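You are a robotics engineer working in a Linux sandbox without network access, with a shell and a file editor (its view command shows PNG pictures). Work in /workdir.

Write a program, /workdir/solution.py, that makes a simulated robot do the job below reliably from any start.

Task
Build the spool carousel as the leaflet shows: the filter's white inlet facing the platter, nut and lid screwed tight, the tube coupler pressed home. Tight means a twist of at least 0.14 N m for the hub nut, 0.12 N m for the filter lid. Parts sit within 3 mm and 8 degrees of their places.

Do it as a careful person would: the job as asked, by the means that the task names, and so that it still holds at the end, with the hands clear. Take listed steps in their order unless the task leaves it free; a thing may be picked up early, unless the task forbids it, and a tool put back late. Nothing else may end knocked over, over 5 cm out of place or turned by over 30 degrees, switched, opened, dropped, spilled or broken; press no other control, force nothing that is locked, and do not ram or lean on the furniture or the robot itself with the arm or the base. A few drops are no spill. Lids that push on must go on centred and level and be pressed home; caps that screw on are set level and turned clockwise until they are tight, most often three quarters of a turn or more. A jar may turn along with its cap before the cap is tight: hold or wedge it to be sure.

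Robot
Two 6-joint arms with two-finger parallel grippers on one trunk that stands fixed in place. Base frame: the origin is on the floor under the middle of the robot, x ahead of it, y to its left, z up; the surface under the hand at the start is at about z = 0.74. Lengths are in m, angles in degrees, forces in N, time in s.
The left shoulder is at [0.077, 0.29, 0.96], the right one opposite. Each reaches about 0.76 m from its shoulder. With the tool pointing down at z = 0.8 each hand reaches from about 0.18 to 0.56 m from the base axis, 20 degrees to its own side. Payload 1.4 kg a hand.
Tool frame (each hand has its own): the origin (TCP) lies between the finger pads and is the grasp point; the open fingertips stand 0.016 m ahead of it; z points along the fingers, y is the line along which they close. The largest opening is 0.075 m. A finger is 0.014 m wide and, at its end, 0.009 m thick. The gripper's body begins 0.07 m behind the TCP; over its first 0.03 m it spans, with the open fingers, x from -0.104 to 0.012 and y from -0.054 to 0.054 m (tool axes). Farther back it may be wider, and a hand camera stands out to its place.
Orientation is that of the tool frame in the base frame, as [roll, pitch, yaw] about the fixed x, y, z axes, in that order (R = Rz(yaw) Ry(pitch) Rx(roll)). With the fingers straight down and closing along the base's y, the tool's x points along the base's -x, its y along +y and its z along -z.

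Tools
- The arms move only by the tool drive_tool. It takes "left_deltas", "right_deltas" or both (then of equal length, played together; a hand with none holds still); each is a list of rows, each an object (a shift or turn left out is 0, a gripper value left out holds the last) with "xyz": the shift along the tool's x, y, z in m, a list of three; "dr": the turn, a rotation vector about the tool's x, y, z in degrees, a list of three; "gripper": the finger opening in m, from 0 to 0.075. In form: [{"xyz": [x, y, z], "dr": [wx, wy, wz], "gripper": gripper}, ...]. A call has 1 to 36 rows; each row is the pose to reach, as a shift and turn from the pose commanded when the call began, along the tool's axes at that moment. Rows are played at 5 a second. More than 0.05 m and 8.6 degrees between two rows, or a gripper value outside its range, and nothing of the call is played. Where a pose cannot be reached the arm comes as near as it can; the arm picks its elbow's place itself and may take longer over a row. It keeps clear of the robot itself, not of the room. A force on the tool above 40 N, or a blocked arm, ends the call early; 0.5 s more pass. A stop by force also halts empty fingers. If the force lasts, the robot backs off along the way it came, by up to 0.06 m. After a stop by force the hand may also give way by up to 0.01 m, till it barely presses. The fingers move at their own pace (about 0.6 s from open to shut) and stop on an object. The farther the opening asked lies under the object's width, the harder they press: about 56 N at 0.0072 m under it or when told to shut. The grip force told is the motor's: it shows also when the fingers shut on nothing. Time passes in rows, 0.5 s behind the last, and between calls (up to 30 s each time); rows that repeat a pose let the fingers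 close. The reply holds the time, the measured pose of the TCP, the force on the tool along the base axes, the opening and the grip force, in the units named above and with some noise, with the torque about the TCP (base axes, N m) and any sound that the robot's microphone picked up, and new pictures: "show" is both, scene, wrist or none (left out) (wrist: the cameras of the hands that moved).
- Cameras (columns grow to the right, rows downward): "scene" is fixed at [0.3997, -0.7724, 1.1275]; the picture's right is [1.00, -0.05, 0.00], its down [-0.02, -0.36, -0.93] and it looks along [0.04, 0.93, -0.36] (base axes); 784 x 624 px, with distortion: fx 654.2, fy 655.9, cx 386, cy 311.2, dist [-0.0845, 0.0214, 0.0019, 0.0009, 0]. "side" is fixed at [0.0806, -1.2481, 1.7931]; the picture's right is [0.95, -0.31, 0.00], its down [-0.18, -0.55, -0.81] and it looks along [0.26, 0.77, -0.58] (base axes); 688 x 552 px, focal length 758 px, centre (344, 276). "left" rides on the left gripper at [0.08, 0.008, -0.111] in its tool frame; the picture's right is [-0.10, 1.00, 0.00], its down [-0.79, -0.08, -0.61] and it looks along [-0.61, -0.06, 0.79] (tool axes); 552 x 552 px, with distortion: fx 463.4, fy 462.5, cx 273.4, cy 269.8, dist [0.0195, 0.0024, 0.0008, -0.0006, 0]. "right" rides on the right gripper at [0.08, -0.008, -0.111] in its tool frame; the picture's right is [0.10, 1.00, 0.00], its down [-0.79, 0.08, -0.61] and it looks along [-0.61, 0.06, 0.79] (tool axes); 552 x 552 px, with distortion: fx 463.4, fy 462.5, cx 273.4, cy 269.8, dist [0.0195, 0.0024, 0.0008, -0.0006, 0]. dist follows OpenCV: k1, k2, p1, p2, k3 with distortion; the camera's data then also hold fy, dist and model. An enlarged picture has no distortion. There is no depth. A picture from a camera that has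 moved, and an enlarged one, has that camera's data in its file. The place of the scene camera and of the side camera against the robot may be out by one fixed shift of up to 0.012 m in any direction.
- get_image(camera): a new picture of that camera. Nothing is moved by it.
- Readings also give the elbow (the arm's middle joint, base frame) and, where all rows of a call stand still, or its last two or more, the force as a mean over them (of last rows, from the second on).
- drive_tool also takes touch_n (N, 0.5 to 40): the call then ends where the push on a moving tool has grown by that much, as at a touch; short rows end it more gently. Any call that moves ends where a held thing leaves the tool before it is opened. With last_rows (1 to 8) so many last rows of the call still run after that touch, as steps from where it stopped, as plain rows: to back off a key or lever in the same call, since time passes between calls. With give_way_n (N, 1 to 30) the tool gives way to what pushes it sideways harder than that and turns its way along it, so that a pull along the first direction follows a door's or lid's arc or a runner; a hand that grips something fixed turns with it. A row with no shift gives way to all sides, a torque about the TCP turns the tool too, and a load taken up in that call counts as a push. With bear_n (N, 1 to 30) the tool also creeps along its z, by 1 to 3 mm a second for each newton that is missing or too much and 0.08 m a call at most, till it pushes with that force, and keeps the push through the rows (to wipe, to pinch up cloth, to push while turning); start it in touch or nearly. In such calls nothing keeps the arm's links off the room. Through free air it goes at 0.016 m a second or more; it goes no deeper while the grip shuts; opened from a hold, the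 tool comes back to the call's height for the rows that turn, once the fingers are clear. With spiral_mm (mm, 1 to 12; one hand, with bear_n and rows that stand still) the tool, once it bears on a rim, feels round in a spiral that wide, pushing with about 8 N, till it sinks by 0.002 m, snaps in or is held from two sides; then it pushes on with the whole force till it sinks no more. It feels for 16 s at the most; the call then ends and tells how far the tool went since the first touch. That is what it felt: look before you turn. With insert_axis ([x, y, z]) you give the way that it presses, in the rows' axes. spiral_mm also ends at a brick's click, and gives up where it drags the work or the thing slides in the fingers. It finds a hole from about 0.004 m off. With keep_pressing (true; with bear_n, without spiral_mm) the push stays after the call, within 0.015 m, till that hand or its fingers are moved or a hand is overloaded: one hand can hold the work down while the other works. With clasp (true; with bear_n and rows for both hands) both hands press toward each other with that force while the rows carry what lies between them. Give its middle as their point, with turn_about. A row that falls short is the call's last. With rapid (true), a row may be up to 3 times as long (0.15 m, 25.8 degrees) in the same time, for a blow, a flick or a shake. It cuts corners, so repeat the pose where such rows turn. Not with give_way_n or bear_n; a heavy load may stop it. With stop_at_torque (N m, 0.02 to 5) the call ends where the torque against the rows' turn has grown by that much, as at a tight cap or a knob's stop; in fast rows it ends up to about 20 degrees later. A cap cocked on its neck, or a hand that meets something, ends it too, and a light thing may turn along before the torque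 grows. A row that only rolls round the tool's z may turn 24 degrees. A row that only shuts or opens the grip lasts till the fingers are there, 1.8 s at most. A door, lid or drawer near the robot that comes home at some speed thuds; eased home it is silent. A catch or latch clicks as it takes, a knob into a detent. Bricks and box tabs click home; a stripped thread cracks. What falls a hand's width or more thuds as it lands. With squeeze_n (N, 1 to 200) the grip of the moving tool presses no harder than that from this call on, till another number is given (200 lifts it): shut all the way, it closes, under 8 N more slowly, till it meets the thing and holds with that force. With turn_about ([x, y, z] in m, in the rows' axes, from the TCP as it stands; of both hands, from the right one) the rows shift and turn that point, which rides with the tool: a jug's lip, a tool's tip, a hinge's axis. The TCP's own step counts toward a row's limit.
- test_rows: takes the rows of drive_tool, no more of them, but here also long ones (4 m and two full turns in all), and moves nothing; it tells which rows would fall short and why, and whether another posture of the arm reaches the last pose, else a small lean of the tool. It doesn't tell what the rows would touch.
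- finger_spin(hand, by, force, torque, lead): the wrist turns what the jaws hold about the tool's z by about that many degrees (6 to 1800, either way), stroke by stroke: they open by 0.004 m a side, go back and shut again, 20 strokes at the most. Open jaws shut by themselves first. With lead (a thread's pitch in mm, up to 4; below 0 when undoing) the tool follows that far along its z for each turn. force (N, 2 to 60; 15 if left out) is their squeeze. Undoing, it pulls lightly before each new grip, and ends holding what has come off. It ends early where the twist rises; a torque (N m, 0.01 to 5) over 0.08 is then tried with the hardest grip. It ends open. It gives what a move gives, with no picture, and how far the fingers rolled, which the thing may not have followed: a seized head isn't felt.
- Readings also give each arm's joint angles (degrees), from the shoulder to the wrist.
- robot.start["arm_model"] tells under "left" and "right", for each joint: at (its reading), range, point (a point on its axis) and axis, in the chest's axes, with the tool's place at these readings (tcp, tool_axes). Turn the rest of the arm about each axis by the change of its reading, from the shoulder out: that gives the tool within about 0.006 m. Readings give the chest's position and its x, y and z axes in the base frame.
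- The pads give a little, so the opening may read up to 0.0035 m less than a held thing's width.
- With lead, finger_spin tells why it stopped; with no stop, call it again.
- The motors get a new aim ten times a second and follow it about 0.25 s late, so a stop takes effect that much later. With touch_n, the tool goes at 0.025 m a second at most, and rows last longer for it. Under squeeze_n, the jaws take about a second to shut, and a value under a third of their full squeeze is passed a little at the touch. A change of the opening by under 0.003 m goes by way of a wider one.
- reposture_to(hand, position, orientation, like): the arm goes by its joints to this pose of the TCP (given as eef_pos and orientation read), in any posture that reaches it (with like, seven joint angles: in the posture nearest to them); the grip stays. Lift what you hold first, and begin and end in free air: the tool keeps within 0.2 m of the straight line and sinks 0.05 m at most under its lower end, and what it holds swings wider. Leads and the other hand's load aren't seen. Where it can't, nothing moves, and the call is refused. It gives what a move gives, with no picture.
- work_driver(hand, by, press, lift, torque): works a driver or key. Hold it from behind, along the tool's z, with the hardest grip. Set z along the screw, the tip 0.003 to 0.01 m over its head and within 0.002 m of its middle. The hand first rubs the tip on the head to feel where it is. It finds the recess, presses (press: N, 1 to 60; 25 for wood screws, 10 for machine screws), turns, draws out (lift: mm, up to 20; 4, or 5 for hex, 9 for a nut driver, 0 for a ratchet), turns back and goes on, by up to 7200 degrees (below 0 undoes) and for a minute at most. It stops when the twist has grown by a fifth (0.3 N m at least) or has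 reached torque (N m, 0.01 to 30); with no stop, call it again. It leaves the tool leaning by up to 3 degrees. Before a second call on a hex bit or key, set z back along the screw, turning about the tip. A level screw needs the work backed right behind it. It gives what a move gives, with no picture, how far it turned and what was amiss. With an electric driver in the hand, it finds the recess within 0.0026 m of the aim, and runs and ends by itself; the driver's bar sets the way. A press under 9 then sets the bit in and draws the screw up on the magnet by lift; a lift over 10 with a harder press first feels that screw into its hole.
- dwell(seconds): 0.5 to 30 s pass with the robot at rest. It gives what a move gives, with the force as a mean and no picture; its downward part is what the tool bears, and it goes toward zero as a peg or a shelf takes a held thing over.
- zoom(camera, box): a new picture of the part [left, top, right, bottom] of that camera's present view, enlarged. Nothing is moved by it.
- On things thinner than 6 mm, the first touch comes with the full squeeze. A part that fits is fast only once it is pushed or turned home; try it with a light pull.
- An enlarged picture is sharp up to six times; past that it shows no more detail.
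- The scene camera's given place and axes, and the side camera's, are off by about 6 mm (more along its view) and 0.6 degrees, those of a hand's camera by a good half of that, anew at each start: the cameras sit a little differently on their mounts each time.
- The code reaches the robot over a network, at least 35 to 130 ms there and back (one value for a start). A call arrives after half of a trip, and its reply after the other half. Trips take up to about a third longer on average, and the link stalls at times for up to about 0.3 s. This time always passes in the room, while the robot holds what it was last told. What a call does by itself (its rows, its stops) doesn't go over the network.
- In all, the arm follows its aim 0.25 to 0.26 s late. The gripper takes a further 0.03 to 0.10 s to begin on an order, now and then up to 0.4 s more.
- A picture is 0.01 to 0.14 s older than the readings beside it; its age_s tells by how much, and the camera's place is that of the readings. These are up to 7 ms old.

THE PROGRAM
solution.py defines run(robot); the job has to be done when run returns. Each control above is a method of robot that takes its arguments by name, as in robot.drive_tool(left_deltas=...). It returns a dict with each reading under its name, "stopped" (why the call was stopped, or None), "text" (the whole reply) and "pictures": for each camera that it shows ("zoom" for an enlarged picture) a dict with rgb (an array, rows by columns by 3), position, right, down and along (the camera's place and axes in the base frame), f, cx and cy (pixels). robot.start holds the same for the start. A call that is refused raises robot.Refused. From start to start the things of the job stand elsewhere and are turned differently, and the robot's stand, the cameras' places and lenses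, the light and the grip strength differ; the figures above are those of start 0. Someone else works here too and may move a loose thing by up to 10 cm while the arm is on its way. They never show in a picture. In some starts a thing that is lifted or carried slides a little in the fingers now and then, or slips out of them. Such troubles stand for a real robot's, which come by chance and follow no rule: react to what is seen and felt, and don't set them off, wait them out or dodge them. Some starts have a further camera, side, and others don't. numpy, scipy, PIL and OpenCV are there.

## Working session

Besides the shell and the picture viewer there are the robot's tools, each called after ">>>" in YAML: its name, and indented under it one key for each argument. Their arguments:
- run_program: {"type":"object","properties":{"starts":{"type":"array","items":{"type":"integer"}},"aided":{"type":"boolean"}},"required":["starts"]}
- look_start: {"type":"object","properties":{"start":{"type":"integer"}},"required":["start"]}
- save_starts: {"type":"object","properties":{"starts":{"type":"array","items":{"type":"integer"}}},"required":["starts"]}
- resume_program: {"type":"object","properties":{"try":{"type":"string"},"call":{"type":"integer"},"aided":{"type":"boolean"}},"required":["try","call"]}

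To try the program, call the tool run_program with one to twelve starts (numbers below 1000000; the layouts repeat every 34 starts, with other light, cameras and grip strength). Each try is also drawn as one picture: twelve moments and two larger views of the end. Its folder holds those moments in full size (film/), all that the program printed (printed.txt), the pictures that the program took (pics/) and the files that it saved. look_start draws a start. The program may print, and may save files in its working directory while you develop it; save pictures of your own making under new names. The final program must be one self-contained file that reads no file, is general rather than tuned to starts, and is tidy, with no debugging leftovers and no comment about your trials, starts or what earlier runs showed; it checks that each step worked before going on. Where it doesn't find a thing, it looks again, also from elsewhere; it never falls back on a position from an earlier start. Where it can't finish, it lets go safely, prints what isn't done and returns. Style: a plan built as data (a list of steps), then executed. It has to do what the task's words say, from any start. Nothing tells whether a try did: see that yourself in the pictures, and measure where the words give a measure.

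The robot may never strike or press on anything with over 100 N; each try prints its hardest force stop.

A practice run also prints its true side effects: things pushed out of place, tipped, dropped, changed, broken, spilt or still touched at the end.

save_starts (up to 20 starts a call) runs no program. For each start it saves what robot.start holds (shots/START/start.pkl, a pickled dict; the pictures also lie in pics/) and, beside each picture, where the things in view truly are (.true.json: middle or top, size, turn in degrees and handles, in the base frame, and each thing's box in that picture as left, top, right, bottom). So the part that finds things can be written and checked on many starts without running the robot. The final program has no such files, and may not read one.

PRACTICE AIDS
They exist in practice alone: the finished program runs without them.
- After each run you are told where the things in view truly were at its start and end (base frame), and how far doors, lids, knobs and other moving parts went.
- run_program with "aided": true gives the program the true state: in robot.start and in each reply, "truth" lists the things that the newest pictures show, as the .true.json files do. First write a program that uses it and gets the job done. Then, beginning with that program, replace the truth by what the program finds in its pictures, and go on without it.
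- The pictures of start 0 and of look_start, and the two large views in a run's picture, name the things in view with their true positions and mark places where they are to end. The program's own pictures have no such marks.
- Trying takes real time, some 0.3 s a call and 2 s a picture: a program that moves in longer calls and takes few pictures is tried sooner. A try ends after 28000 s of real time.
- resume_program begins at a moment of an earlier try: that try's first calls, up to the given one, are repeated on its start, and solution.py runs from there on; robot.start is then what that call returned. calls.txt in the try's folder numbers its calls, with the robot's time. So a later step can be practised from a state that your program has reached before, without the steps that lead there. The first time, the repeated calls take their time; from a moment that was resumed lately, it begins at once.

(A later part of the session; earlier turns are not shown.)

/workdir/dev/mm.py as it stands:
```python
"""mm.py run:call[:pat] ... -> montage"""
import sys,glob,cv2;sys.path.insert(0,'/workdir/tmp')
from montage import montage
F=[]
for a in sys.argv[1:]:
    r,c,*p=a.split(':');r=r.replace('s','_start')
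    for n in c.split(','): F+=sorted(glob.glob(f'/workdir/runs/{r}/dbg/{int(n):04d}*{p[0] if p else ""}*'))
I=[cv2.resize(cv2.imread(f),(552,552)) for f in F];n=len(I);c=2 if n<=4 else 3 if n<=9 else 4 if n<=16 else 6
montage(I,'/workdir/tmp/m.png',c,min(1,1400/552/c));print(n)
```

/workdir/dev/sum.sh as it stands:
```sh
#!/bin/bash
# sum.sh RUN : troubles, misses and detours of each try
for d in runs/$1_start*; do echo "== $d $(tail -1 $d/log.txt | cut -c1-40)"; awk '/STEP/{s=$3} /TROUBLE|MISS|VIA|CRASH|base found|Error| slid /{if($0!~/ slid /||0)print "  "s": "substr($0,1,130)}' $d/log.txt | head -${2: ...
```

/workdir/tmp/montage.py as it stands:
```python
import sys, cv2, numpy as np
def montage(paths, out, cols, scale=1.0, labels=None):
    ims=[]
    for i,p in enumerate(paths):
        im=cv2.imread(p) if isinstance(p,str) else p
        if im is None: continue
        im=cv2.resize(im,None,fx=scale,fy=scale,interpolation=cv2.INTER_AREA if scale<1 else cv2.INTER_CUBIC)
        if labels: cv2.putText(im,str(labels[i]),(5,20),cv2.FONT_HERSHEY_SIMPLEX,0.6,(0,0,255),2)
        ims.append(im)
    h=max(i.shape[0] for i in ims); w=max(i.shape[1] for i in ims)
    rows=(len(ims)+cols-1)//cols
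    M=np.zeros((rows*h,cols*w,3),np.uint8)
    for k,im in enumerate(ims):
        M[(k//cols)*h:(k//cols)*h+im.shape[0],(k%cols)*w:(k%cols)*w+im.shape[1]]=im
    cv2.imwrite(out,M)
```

```bash
cd /workdir; dev/sum.sh 031 30; grep -n "found coupler" runs/031_start66/log.txt; awk '/STEP coupler/{p=1} p{print; n++} n>30{exit}' runs/031_start66/log.txt | cut -c1-150
```

```text
== runs/031_start36 [706] END real 2200
  ball: [195] post left 7.77 at 550 25 821 yaw 0 pitch 30 VIA [0.46 0.28]
  washer: [330]   MISS
== runs/031_start42 [670] END real 2067
  ball: [182] post left 9.74 at 590 138 821 yaw 9 pitch 30 VIA [0.4  0.36]
  nut: [304] nut right 3.59 at 608 -48 759 yaw 28 pitch 35 VIA [0.3  0.02]
  nut: [337]   MISS
== runs/031_start48 [636] END real 1950
  ball: [180] post left 7.25 at 558 90 821 yaw -5 pitch 25 VIA [0.38 0.4 ]
== runs/031_start51 [666] END real 1900
  cage: [51] TROUBLE the cage does not sit in the fingers as it should
  lid: [558] TROUBLE the lid was not where it had been seen
== runs/031_start53 [684] END real 2061
  coupler: [642] coupler left 5.02 at 613 -5 765 yaw -47 pitch 40 VIA [0.42 0.18]
== runs/031_start58 [637] END real 1883
== runs/031_start61 [640] END real 2017
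  bearing: [252]   MISS
== runs/031_start66 [675] END real 2033
  bearing: [272]   MISS
  washer: [297]   MISS
  nut: [328]   MISS
  coupler: [630] TROUBLE the coupler is out of reach
  coupler: [634] TROUBLE the coupler is out of reach
  coupler: [638] TROUBLE the coupler is out of reach
  coupler: [642] TROUBLE the coupler is out of reach
  coupler: [646] TROUBLE the coupler is out of reach
  coupler: [650] TROUBLE the coupler is out of reach
  coupler: [654] TROUBLE the coupler is out of reach
  coupler: [658] TROUBLE the coupler is out of reach
  coupler: [662] TROUBLE the coupler is out of reach
  coupler: [666] TROUBLE the coupler is out of reach
  coupler: [670] TROUBLE the coupler is out of reach
  coupler: [674] TROUBLE the coupler is out of reach
27:[61] found coupler 0.37 [493.34  88.39 752.  ] lying
[626] STEP coupler t 1217.7
[630]   measure coupler 0.88 0.94 124 (0.3 0.2 0.4 | 2.2 -11.8 -0.2)
[630] coupler left inf at 499 73 742 yaw -79 pitch -170 
[630] TROUBLE the coupler is out of reach
[632] STEP coupler t 1234.3
[634]   measure coupler 0.93 0.94 125 (0.1 0.0 0.1 | 0.1 -0.0 0.0)
[634] coupler left inf at 499 73 742 yaw -79 pitch -170 
[634] TROUBLE the coupler is out of reach
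[636] STEP coupler t 1241.1
[638]   measure coupler 0.91 0.93 125 (-0.0 0.1 0.1 | 0.1 -0.1 -0.5)
[638] coupler left inf at 498 73 742 yaw -79 pitch -170 
[638] TROUBLE the coupler is out of reach
[640] STEP coupler t 1247.8
[642]   measure coupler 0.91 0.95 124 (0.1 0.1 0.1 | -0.1 -0.0 0.2)
[642] coupler left inf at 499 73 742 yaw -79 pitch -170 
[642] TROUBLE the coupler is out of reach
[644] STEP coupler t 1254.8
[646]   measure coupler 0.93 0.95 125 (0.1 -0.1 0.0 | 0.0 -0.0 -0.2)
[646] coupler left inf at 499 73 742 yaw -79 pitch -170 
[646] TROUBLE the coupler is out of reach
[648] STEP coupler t 1260.9
[650]   measure coupler 0.91 0.93 125 (-0.2 -0.0 0.0 | 0.1 -0.0 0.8)
[650] coupler left inf at 498 73 742 yaw -79 pitch -170 
[650] TROUBLE the coupler is out of reach
[652] STEP coupler t 1266.7
[654]   measure coupler 0.89 0.93 125 (0.1 0.1 0.2 | -0.2 -0.0 0.3)
[654] coupler left inf at 499 73 742 yaw -79 pitch -170 
[654] TROUBLE the coupler is out of reach
[656] STEP coupler t 1273.2
[658]   measure coupler 0.90 0.94 125 (0.1 -0.0 0.0 | 0.2 -0.1 -0.5)
[658] coupler left inf at 499 73 742 yaw -78 pitch -170 
```

View /workdir/runs/031_start66/film.png

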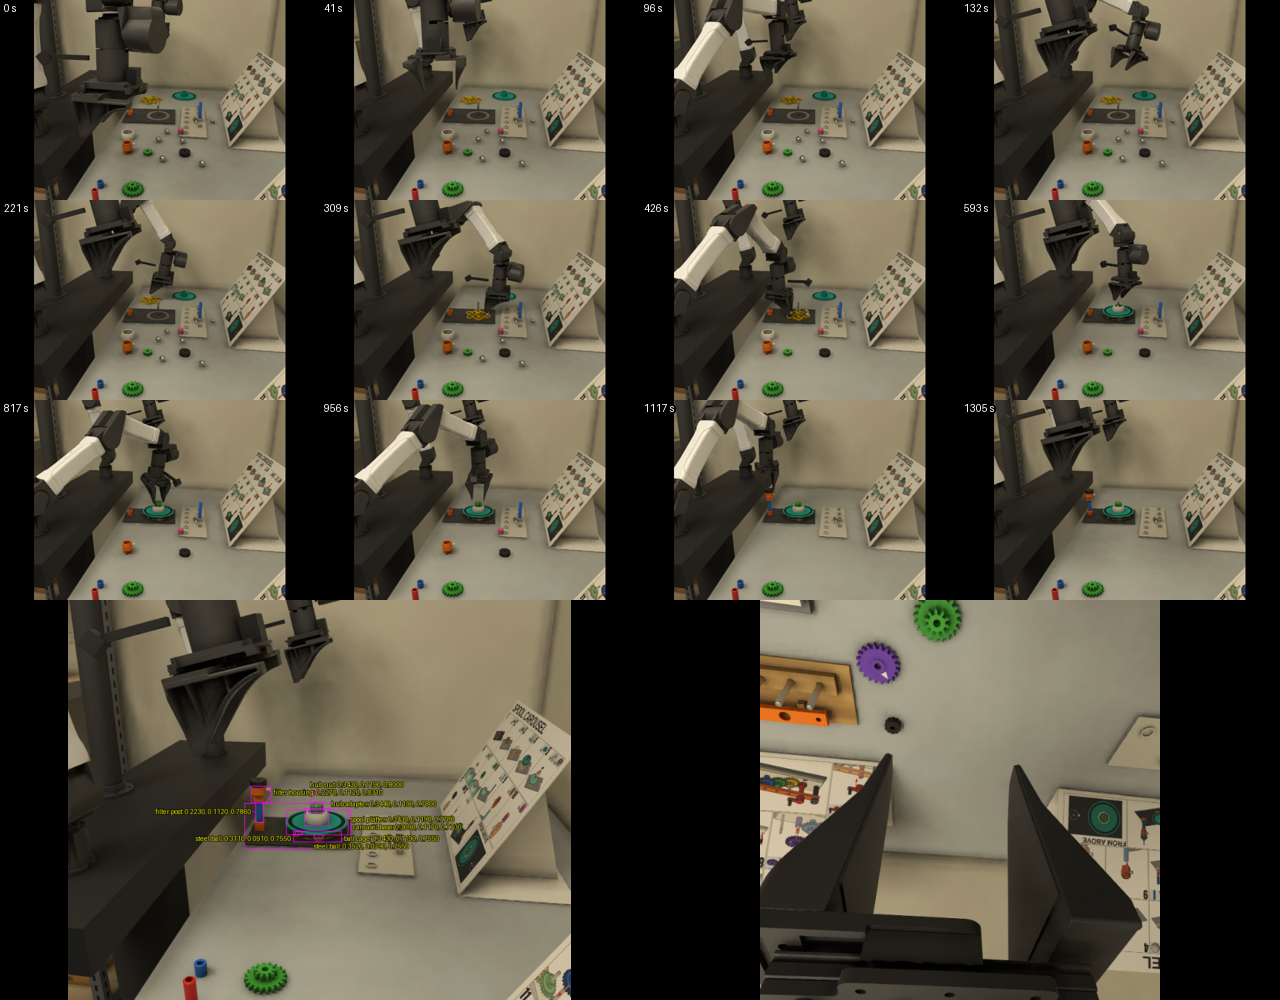

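```bash
cd /workdir; python3 dev/mm.py 031s66:630,634 031s51:51,558; sed -n '/STEP cage/,/STEP ball/p' runs/031_start51/log.txt | cut -c1-150 | head -40; grep -n "lid" runs/031_start51/log.txt | head -12
```

```text
3
[41] STEP cage t 119.8
[41] cage left 0.91 at 418 301 764 yaw -3 pitch 0 
[43]   measure cage 0.83 0.99 969 (-0.0 0.1 0.2 | 0.2 -0.0 0.0)
[43]   grasp 0.91 at 418 301 764 yaw -3 pitch 0
[46]   measure cage 0.80 0.99 831 (-0.2 -0.1 0.1 | 0.1 -0.0 -0.0)
[46]   grasp 0.91 at 418 300 764 yaw -3 pitch 0
[47]   down [-0.49 -0.29  0.45] q3 98
[48]   shut 22.8 26.4 [-0.76 -0.43  0.72]
[49]   put 0.89 at 361 -6 854 yaw -43 pitch 0
[51]   held 0.25 779 (-2.2 0.3 -1.0 | 0.1 1.0 3.2)
[51]   slid 0.26 770 (-2.3 -0.1 -4.3 | -0.4 8.8 0.3)
[51] TROUBLE the cage does not sit in the fingers as it should
[52]   put 0.00 at 379 260 787 yaw -10 pitch 0
[54]   held 0.28 776 (-2.1 0.0 -1.2 | -0.2 1.2 3.3)
[54]   slid 0.27 777 (2.6 0.0 -7.2 | -0.2 -8.3 0.2)
[58] STEP cage t 180.0
[58] cage left 0.90 at 379 260 764 yaw -10 pitch -0 
[60]   measure cage 0.82 0.99 968 (-1.2 -1.3 0.5 | 0.2 -0.2 2.8)
[60]   grasp 0.90 at 379 260 765 yaw -6 pitch 0
[63]   measure cage 0.82 0.99 836 (-0.3 0.7 -0.2 | 0.1 0.1 0.0)
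[63]   grasp 0.90 at 379 260 764 yaw -6 pitch 0
[65]   down [ 1.04 -0.32  0.6 ] q3 109
[66]   shut 22.6 21.0 [ 0.83 -0.31  0.96]
[67]   put 0.89 at 362 -7 854 yaw -43 pitch 0
[69]   held 0.73 771 (0.1 0.7 0.2 | 0.0 -0.0 -0.0)
[69]   slid 0.73 771 (0.1 0.7 0.3 | 0.0 -0.0 -0.0)
[69]   base 0.88 327 (0.1 -0.6 0.0 | 0.0 0.1 -0.1) z 0.0
[69]   close 0.89 639 (0.0 -0.0 -0.0 | 0.0 0.0 0.0)
[70]   settled [ 0.65 -0.23 65.88]
[72]   held 0.72 773 (0.1 0.8 0.0 | 0.2 -0.0 -0.0)
[72]   slid 0.73 773 (0.2 0.8 0.0 | 0.2 -0.0 -0.0)
[72]   base 0.89 366 (-0.0 0.3 -0.3 | -0.0 -0.0 -0.0) z -0.3
[72]   close 0.86 714 (0.1 -0.0 0.0 | -0.0 0.0 -0.0)
[72]   before [ 0.72 -0.49 65.96] q3 64
[73]   sunk to 55: [-0.13  0.59 53.95] [-0.6  0.7  0.9] 
[74]   sunk to 0: [-0.34 -0.09  0.24] [0.4 0.7 1.4] 
[76]   base 0.90 306 (0.3 0.1 0.9 | 0.0 -0.0 0.2) z 0.7
[77]   measure cage 0.81 0.99 923 (-0.2 0.2 0.3 | -0.1 -0.0 -0.1)
[77] STEP ball t 215.7
21:[41] found lid 0.76 [ 428.31 -195.01  740.  ] 
38:[51]   slid 0.26 770 (-2.3 -0.1 -4.3 | -0.4 8.8 0.3)
42:[54]   slid 0.27 777 (2.6 0.0 -7.2 | -0.2 -8.3 0.2)
53:[69]   slid 0.73 771 (0.1 0.7 0.3 | 0.0 -0.0 -0.0)
58:[72]   slid 0.73 773 (0.2 0.8 0.0 | 0.2 -0.0 -0.0)
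122:[133]   slid 0.79 31 (-0.4 1.3 -0.2 | 0.1 0.1 0.1)
146:[159]   slid 0.86 28 (-0.7 0.9 -2.3 | 0.1 0.0 1.4)
170:[183]   slid 0.92 28 (3.5 0.6 -2.5 | -0.0 0.2 0.1)
194:[205]   slid 0.86 29 (2.2 1.1 0.2 | 0.2 0.3 -2.8)
288:[313]   slid 0.93 50 (2.5 1.3 -0.2 | 3.1 -0.6 -1.6)
509:[545] STEP lid t 1026.0
510:[545] lid right 0.35 at 428 -193 759 yaw 14 pitch -5 
```

View /workdir/tmp/m.png

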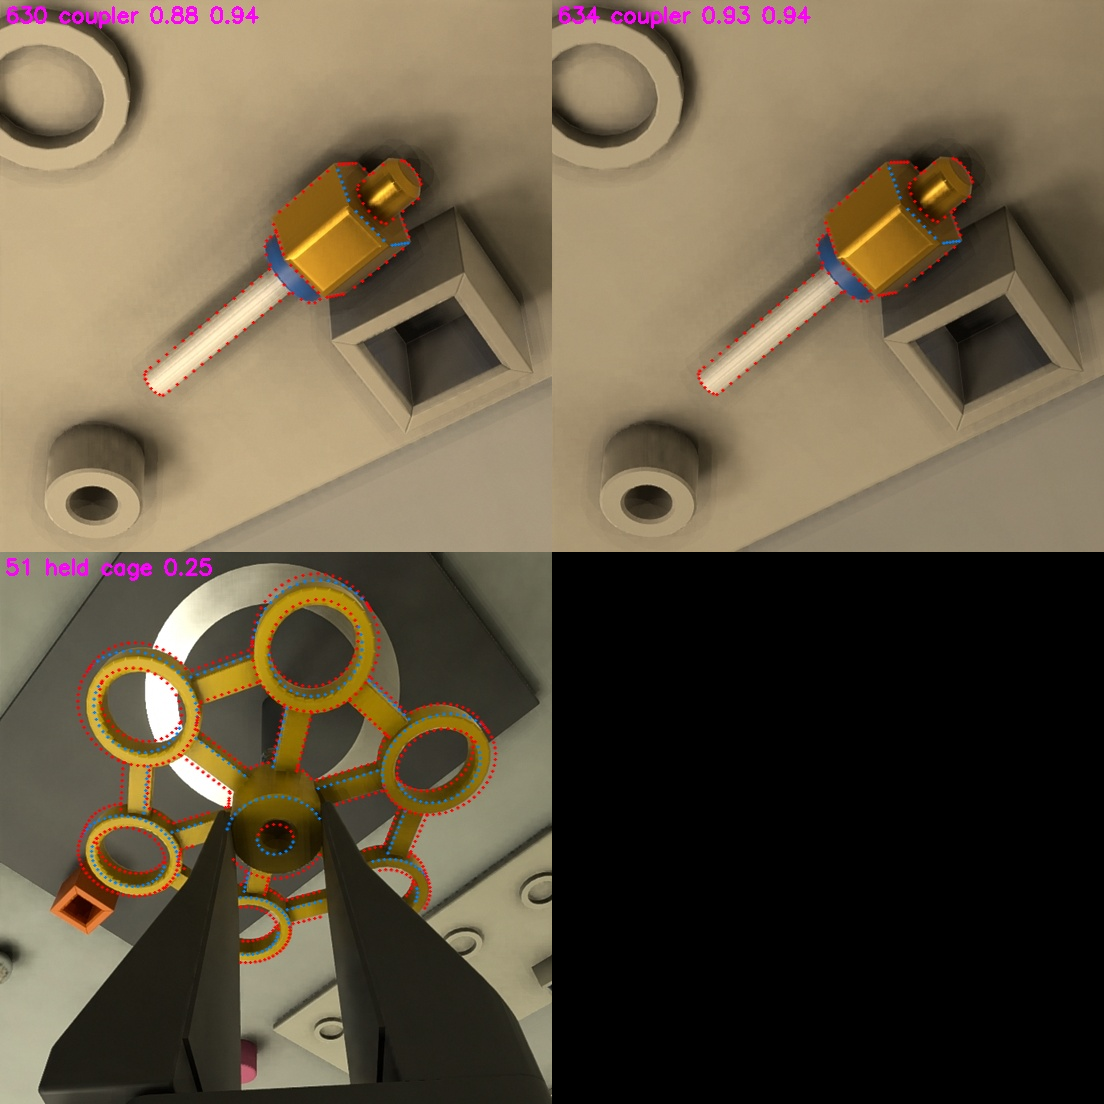

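```bash
cd /workdir; grep -H "lying" runs/02[3-9]_*/log.txt runs/03*/log.txt | sed 's/runs.//;s/.log.txt//' | cut -c1-100; echo; grep -H "slipped out\|did not stay\|does not sit in\|did not get hold\|not where it had" runs/02[3-9]_*/log.txt runs/03*/log.txt | sed 's/runs.//;s/.log.txt//' | awk '{$1=substr($1,1,index($1,":")-1); print}' | sort | uniq -c | cut -c1-120; sed -n 509,530p runs/031_start51/log.txt | cut -c1-140
```

```text
023_start2:[38] found felt 0.68 [ 615.7  -103.61  750.  ] lying
023_start7:[38] found felt 0.64 [343.72 267.23 750.  ] lying
027_start12:[38] found felt 0.7 [ 412.69 -312.13  750.  ] lying
027_start7:[38] found felt 0.64 [353.47 256.08 750.  ] lying
027_start9:[38] found felt 0.68 [ 452.41 -201.77  750.  ] lying
028_start16:[41] found felt 0.65 [413.57  99.5  750.  ] lying
028_start17:[504] found post 0.5 [ 449.13 -130.81  752.26] lying
028_start19:[41] found felt 0.58 [474.24 136.87 750.  ] lying
028_start22:[41] found felt 0.59 [663.58 260.53 750.  ] lying
029_start23:[41] found felt 0.7 [ 505.25 -193.88  750.  ] lying
029_start24:[41] found felt 0.55 [540.29  80.13 750.  ] lying
029_start26:[41] found felt 0.63 [582.38  84.43 750.  ] lying
030_start2:[41] found felt 0.67 [ 614.88 -103.16  750.  ] lying
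031_start36:[41] found felt 0.67 [ 609.81 -100.95  750.  ] lying
031_start42:[41] found felt 0.71 [ 510.27 -175.36  750.  ] lying
031_start51:[41] found felt 0.7 [ 495.13 -190.11  750.  ] lying
031_start53:[41] found felt 0.59 [468.72 139.88 750.  ] lying
031_start58:[41] found felt 0.62 [547.28  79.42 750.  ] lying
031_start66:[61] found coupler 0.37 [493.34  88.39 752.  ] lying

      1 023_start0 TROUBLE the bearing was not where it had been seen
      2 023_start0 TROUBLE the fingers did not get hold of the bearing
      1 023_start0 TROUBLE the platter was not where it had been seen
      1 023_start0 TROUBLE the post was not where it had been seen
      1 023_start1 TROUBLE the cage does not sit in the fingers as it should
      1 023_start3 TROUBLE the adapter was not where it had been seen
      1 023_start4 TROUBLE the housing was not where it had been seen
      1 023_start6 TROUBLE the adapter was not where it had been seen
      8 023_start7 TROUBLE the base was not where it had been
      1 023_start7 TROUBLE the cage does not sit in the fingers as it should
      1 027_start12 TROUBLE the base was not where it had been
      2 027_start13 TROUBLE the base was not where it had been
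      8 027_start14 TROUBLE the ball was not where it had been seen
      1 027_start8 TROUBLE the ball was not where it had been seen
      3 027_start8 TROUBLE the fingers did not get hold of the ball
      1 027_start8 TROUBLE the fingers did not get hold of the lid again
      1 027_start8 TROUBLE the lid was not where it had been seen
      3 028_start15 TROUBLE the ball was not where it had been seen
      1 028_start17 TROUBLE the post did not stay in its place
      1 028_start18 TROUBLE the fingers did not get hold of the washer
      1 028_start19 TROUBLE the base was not where it had been
      1 028_start20 TROUBLE the fingers did not get hold of the bearing
      1 028_start20 TROUBLE the nut was not where it had been seen
      1 028_start21 TROUBLE the nut was not where it had been seen
      1 028_start22 TROUBLE the base was not where it had been
      1 028_start22 TROUBLE the washer was not where it had been seen
      2 029_start24 TROUBLE the base was not where it had been
      1 029_start24 TROUBLE the cage did not stay in its place
      8 029_start24 TROUBLE the cage was not where it had been seen
      1 029_start26 TROUBLE the fingers did not get hold of the felt
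      2 029_start27 TROUBLE the ball did not stay in its place
      2 030_start1 TROUBLE the ball was not where it had been seen
      1 030_start1 TROUBLE the base was not where it had been
      3 030_start2 TROUBLE the ball was not where it had been seen
      1 030_start27 TROUBLE the housing was not where it had been seen
      1 031_start51 TROUBLE the cage does not sit in the fingers as it should
      1 031_start51 TROUBLE the lid was not where it had been seen
[545] STEP lid t 1026.0
[545] lid right 0.35 at 428 -193 759 yaw 14 pitch -5 
[547]   measure lid 0.00 0.00 84 (-6.4 -12.3 0.0 | -0.0 -0.0 -8.0)
[547]   measure lid 0.00 0.00 82 (-4.8 -3.5 5.8 | 20.0 1.4 -7.9)
[558] found lid 0.75 [ 343.13 -197.48  740.  ] 
[558] TROUBLE the lid was not where it had been seen
[560] STEP lid t 1064.0
[560] lid right 0.49 at 344 -198 759 yaw -45 pitch -5 
[562]   measure lid 0.91 0.99 83 (0.3 -0.3 -0.3 | -0.1 -0.1 0.1)
[562]   grasp 0.53 at 343 -197 759 yaw -45 pitch -5
[565]   measure lid 0.94 0.97 82 (0.4 -1.1 -0.1 | -0.1 -0.1 -0.5)
[565]   grasp 0.50 at 343 -198 759 yaw -45 pitch -5
[566]   down [-0.21  0.19  1.1 ] q3 118
[567]   shut 33.9 20.8 [-0.63 -0.07  1.84]
[568]   put 0.23 at 355 -126 893 yaw 78 pitch -5
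[570]   held 0.95 74 (-0.5 0.9 -0.1 | 0.2 -0.3 -0.4)
[570]   base 0.89 190 (-0.7 -0.4 -0.4 | 0.1 0.0 -0.1) z -0.2
[570]   close 0.83 278 (-0.1 -0.0 -0.0 | -0.1 0.1 0.0)
[570]   measure housing 0.93 0.98 102 (-0.2 -0.2 0.1 | -0.3 0.2 -0.5)
[571]   settled [ 0.46 -0.59 10.14]
[573]   held 0.93 73 (-0.3 1.0 0.0 | 0.0 -0.2 -0.3)
[573]   base 0.88 182 (-0.3 -0.3 0.1 | -0.0 0.0 0.0) z -0.1
```

```bash
cd /workdir; grep -H "was stopped" runs/0[12]*/log.txt runs/03*/log.txt | sed 's/runs.//;s/.log.txt//' | cut -c1-190; echo; grep -H "^\[[0-9]*\] felt\|put.*pitch" runs/031_start{36,42,51,53,58}/log.txt | grep -A1 "\] felt" | cut -c1-120; sed -n '/STEP coupler/,$p' runs/031_start53/log.txt | cut -c1-130
```

```text
022_start21:[301] TROUBLE the left arm was stopped: stopped in row 4 (left hand): the held thing left the tool; the commanded pose is now the measured one
022_start21:    raise Trouble(f'the {self.name} arm was stopped: {why}')
022_start21:<run_path>.Trouble: the left arm was stopped: stopped in row 4 (left hand): the held thing left the tool; the commanded pose is now the measured one
023_start0:[264] TROUBLE the left arm was stopped: stopped in row 10 (left hand): the held thing left the tool; the commanded pose is now the measured one
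027_start11:[494] TROUBLE the left arm was stopped: row 1 (row 1: the arm would meet the robot's body; short by 0.004 m and 1.0 degrees)
027_start8:[775] TROUBLE the left arm was stopped: stopped in row 1 (left hand): the held thing left the tool; the commanded pose is now the measured one
029_start29:[214] TROUBLE the left arm was stopped: stopped in row 8 (left hand): the held thing left the tool; the commanded pose is now the measured one
029_start30:[290] TROUBLE the left arm was stopped: stopped in row 17 (left hand): the arm was blocked (arm near the robot's body); the commanded pose is now the measured one
029_start30:[294] TROUBLE the left arm was stopped: row 3 (row 3: the arm would meet the robot's body; short by 0.015 m and 0.0 degrees)
029_start30:[298] TROUBLE the left arm was stopped: row 4 (row 4: the arm would meet the robot's body; short by 0.015 m and 1.0 degrees)
029_start30:[302] TROUBLE the left arm was stopped: row 4 (row 4: the arm would meet the robot's body; short by 0.015 m and 1.0 degrees)
029_start30:[306] TROUBLE the left arm was stopped: row 4 (row 4: the arm would meet the robot's body; short by 0.016 m and 1.0 degrees)
029_start30:[310] TROUBLE the left arm was stopped: row 4 (row 4: the arm would meet the robot's body; short by 0.016 m and 1.0 degrees)
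029_start30:[314] TROUBLE the left arm was stopped: row 4 (row 4: the arm would meet the robot's body; short by 0.016 m and 0.0 degrees)
029_start30:[318] TROUBLE the left arm was stopped: row 4 (row 4: the arm would meet the robot's body; short by 0.016 m and 1.0 degrees)
029_start30:[322] TROUBLE the left arm was stopped: row 4 (row 4: the arm would meet the robot's body; short by 0.017 m and 1.0 degrees)
029_start30:[326] TROUBLE the left arm was stopped: row 4 (row 4: the arm would meet the robot's body; short by 0.016 m and 1.0 degrees)
029_start30:[330] TROUBLE the left arm was stopped: row 4 (row 4: the arm would meet the robot's body; short by 0.016 m and 1.0 degrees)
029_start30:[334] TROUBLE the left arm was stopped: row 4 (row 4: the arm would meet the robot's body; short by 0.016 m and 0.0 degrees)
030_start2:[435] TROUBLE the left arm was stopped: stopped in row 9 (left hand): the held thing left the tool; the commanded pose is now the measured one
030_start27:[212] TROUBLE the left arm was stopped: stopped in row 6 (left hand): the held thing left the tool; the commanded pose is now the measured one

runs/031_start36/log.txt:[554] felt right 6.73 at 607 -108 758 yaw 42 pitch 40 
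runs/031_start36/log.txt:[567]   put 3.41 at 386 157 900 yaw 62 pitch 30
--
runs/031_start42/log.txt:[546] felt right 5.00 at 506 -176 760 yaw 8 pitch 30 
runs/031_start42/log.txt:[557]   put 1.34 at 338 75 900 yaw 60 pitch 10
--
runs/031_start51/log.txt:[527] felt right 5.32 at 496 -194 760 yaw -255 pitch 30 
runs/031_start51/log.txt:[535]   put 0.34 at 356 -126 900 yaw 27 pitch -0
--
runs/031_start53/log.txt:[528] felt left 5.48 at 467 139 760 yaw -0 pitch 25 
runs/031_start53/log.txt:[539]   put 3.85 at 390 107 894 yaw 75 pitch -65
--
runs/031_start58/log.txt:[507] felt left 4.14 at 532 82 767 yaw -132 pitch -10 
runs/031_start58/log.txt:[519]   put 0.44 at 300 -24 903 yaw -140 pitch -10
[640] STEP coupler t 1223.0
[642]   measure coupler 0.77 0.98 132 (1.3 1.0 -0.5 | 0.1 -0.1 -5.4)
[642]   measure coupler 0.79 0.98 132 (1.3 1.0 -0.5 | 0.1 -0.2 54.7)
[642]   measure coupler 0.31 0.79 114 (-5.9 -2.9 6.0 | -22.9 87.7 22.6)
[642] coupler left 5.02 at 613 -5 765 yaw -47 pitch 40 VIA [0.42 0.18]
[646]   measure coupler 0.95 0.96 113 (0.2 0.0 0.0 | 0.0 0.0 0.7)
[646]   grasp 3.69 at 615 -6 765 yaw -49 pitch 45
[649]   measure coupler 0.95 0.98 134 (0.7 0.9 -0.3 | 0.0 0.1 -0.2)
[649]   grasp 3.71 at 616 -5 764 yaw -50 pitch 45
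[652]   down [-0.65 -0.01  0.66] q3 55
[653]   shut 12.3 34.9 [-0.27 -0.43  1.64]
[654]   put 0.88 at 413 184 788 yaw -30 pitch 45
[656]   held 1.00 30 (0.1 -0.0 -0.6 | -0.2 -0.7 0.3)
[660] coupler left 1.70 at 419 178 766 yaw 30 pitch 5 
[662]   measure coupler 0.91 0.98 127 (0.0 0.1 0.1 | -0.0 -0.0 1.8)
[662]   grasp 1.70 at 420 178 766 yaw 30 pitch 5
[665]   measure coupler 0.89 0.98 126 (-0.9 0.1 0.0 | 0.1 -0.0 -0.0)
[665]   grasp 1.70 at 419 178 766 yaw 30 pitch 5
[666]   down [-0.34  0.49  0.02] q3 101
[667]   shut 12.7 37.8 [-0.08  0.3   0.61]
[668]   put 0.46 at 387 98 905 yaw -38 pitch 4
[670]   held 0.79 101 (1.7 -0.0 0.2 | 1.5 -0.6 1.3)
[670]   slid 0.92 102 (2.1 -0.0 -0.7 | 1.7 0.1 0.2)
[670]   base 0.80 170 (0.3 -0.4 -0.2 | -0.4 -0.2 -0.2) z -0.1
[670]   close 0.85 293 (0.1 -0.0 -0.1 | -0.0 -0.1 0.0)
[670]   measure lid 0.92 0.99 73 (-0.4 -1.3 -0.2 | 0.1 -0.1 0.3)
[672]   settled [ 0.24 -0.61 12.83]
[674]   held 0.98 101 (0.1 0.1 -0.5 | 0.2 0.6 0.1)
[674]   base 0.81 173 (-1.0 0.6 -0.3 | 0.0 0.2 0.0) z -0.4
[674]   close 0.80 225 (0.1 0.1 0.3 | 0.1 -0.0 0.1)
[674]   measure lid 0.90 0.98 57 (0.1 0.0 -0.0 | -0.1 -0.1 -0.0)
[674]   before [ 1.1  -1.25 12.25] q3 85
[675]   sunk to 3: [ 0.39 -0.55  5.79] [ 3.8 -1.7  1.4] 
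[676]   press 3 [-0.79  0.13  4.59] [ 2.8 -1.4  3.3] 
[677]   press 7 [-0.64 -0.02  2.66] [-4.6  1.3  5.7] 
[678]   press 11 [-1.12 -0.12 -0.92] [ 1.5 -0.7  7.5] heard: snap
[679]   press 15 [ 0.45 -0.37 -2.16] [-3.7  0.5 15. ] 
[680]   eased [ 0.59 -0.67 -0.21]
[682]   base 0.76 172 (1.1 -0.5 0.2 | -0.1 -0.1 -0.1) z 0.1
[683]   measure coupler 0.89 0.70 126 (-0.6 0.3 1.5 | -0.3 -0.3 -1.3)
[684] END real 2061
```

```bash
cd /workdir; for r in 022_start21 023_start0 027_start8 029_start29 030_start2 030_start27; do echo "== $r"; grep -B4 -A7 "TROUBLE.*held thing left" runs/$r/log.txt | grep -v "^  File\|^    \|Traceback" | cut -c1-130; done
```

```text
== 022_start21
[294]   measure washer 0.97 0.98 44 (-0.9 -0.2 -0.5 | 0.0 0.1 -0.2)
[294]   grasp 8.03 at 591 14 770 yaw -27 pitch 30
[298]   down [ 3.1  -1.51  5.55]
[299]   shut 18.9 23.6 [ 2.13 -1.27  4.57]
[301] TROUBLE the left arm was stopped: stopped in row 4 (left hand): the held thing left the tool; the commanded pose is now the 
== 023_start0
[259]   grasp 4.57 at 564 157 775 yaw -268 pitch -5
[260]   down [-0.44 -0.35  0.75] q3 48
[261]   shut 21.1 20.9 [ 1.69 -0.7   3.39]
[262]   put 0.68 at 367 62 851 yaw -42 pitch -5
[264] TROUBLE the left arm was stopped: stopped in row 10 (left hand): the held thing left the tool; the commanded pose is now the
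[270] found bearing 0.64 [551.13 126.   756.  ] 
[270] bearing left 5.18 at 550 129 776 yaw -69 pitch 15 
[272]   measure bearing 0.43 0.88 138 (-3.9 4.7 -0.0 | 0.2 -0.1 -0.2)
[272]   grasp 4.89 at 547 133 776 yaw -80 pitch 10
[275]   measure bearing 0.36 0.86 139 (0.8 1.5 -0.1 | 0.0 0.0 0.0)
[275]   grasp 4.97 at 548 134 776 yaw -80 pitch 10
[276]   down [1.14 0.12 0.53] q3 41
== 027_start8
[771]   measure lid 0.33 0.98 45 (-0.8 0.2 0.0 | 0.0 0.0 1.1)
[771]   grasp 0.49 at 343 57 846 yaw -75 pitch -3
[772]   down [ 0.03  0.57 -0.31] q3 86
[773]   shut 18.9 1.3 [ 0.48 -1.51 -0.62]
[775] TROUBLE the left arm was stopped: stopped in row 1 (left hand): the held thing left the tool; the commanded pose is now the 
[777] lid right 1.59 at 344 56 846 yaw -255 pitch 8 
[780]   measure lid 0.25 0.38 41 (2.1 11.9 0.1 | 0.0 -0.2 -5.2)
[837] TROUBLE the lid was not where it had been seen
[896] TROUBLE the lid is not to be seen
[955] TROUBLE the lid is not to be seen
[1014] TROUBLE the lid is not to be seen
[1073] TROUBLE the lid is not to be seen
== 029_start29
[209]   grasp 0.63 at 499 465 766 yaw -56 pitch -5
[210]   down [-0.54  0.73 -0.86] q3 63
[211]   shut 33.4 21.9 [0.17 0.86 0.1 ]
[212]   put 0.10 at 358 185 856 yaw -17 pitch -5
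[214] TROUBLE the left arm was stopped: stopped in row 8 (left hand): the held thing left the tool; the commanded pose is now the 
[220] found platter 0.78 [493.76 462.68 740.  ] 
[220] STEP platter t 432.8
[220] platter left 0.61 at 494 463 766 yaw 88 pitch 0 
[222]   measure platter 0.71 0.97 423 (-0.0 0.0 0.1 | 0.2 -0.3 1.7)
[222]   grasp 0.60 at 495 460 766 yaw 88 pitch 0
[225]   measure platter 0.79 0.97 406 (-2.1 2.0 -0.3 | -0.0 0.1 -1.9)
[225]   grasp 0.60 at 493 462 766 yaw 86 pitch 0
== 030_start2
[432]   slid 0.90 29 (3.6 -1.0 -6.2 | -0.2 2.6 -2.5)
[432]   base 0.80 118 (-0.6 -1.0 -0.8 | -0.3 0.2 0.1) z -0.0
[432]   close 0.80 213 (0.0 0.1 0.1 | 0.0 -0.0 0.0)
[433]   measure cage 0.80 0.99 560 (0.1 -0.0 0.0 | -0.1 -0.1 -0.0)
[435] TROUBLE the left arm was stopped: stopped in row 9 (left hand): the held thing left the tool; the commanded pose is now the 
[438]   base 0.86 112 (0.6 -0.1 0.1 | 0.1 -0.2 0.1) z 0.2
[439]   measure cage 0.79 0.96 587 (0.3 -0.2 0.0 | -0.1 -0.1 0.1)
[440]   measure ball 0.79 1.00 35 (-0.6 1.2 -0.0 | 0.1 0.4 -5.6)
[440] STEP ball t 995.9
[441]   base 0.88 117 (-0.0 -0.1 -0.0 | -0.0 0.0 -0.0) z 0.2
[442]   measure cage 0.76 0.96 581 (-0.0 0.0 0.0 | -0.1 -0.1 0.0)
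[443]   measure ball 0.75 1.00 36 (-0.7 1.1 -0.0 | 0.1 -0.1 -0.8)
== 030_start27
[206]   measure platter 0.80 0.98 404 (0.3 -0.0 -0.3 | 0.1 0.1 -3.1)
[206]   grasp 0.15 at 417 280 766 yaw -3 pitch -5
[209]   down [ 1.03 -0.33  0.45] q3 92
[210]   shut 33.5 20.7 [ 0.7  -0.42  0.78]
[212] TROUBLE the left arm was stopped: stopped in row 6 (left hand): the held thing left the tool; the commanded pose is now the 
[218] found platter 0.69 [416.88 277.74 740.  ] 
[218] STEP platter t 447.5
[218] platter left 0.26 at 418 277 766 yaw -48 pitch -5 
[220]   measure platter 0.82 0.97 435 (0.1 -0.2 -0.5 | 0.1 0.2 -3.1)
[220]   grasp 0.26 at 417 278 766 yaw -49 pitch -5
[223]   measure platter 0.81 0.96 400 (0.5 -0.2 -0.3 | -0.1 -0.0 -2.4)
[223]   grasp 0.26 at 417 278 766 yaw -51 pitch -5
```

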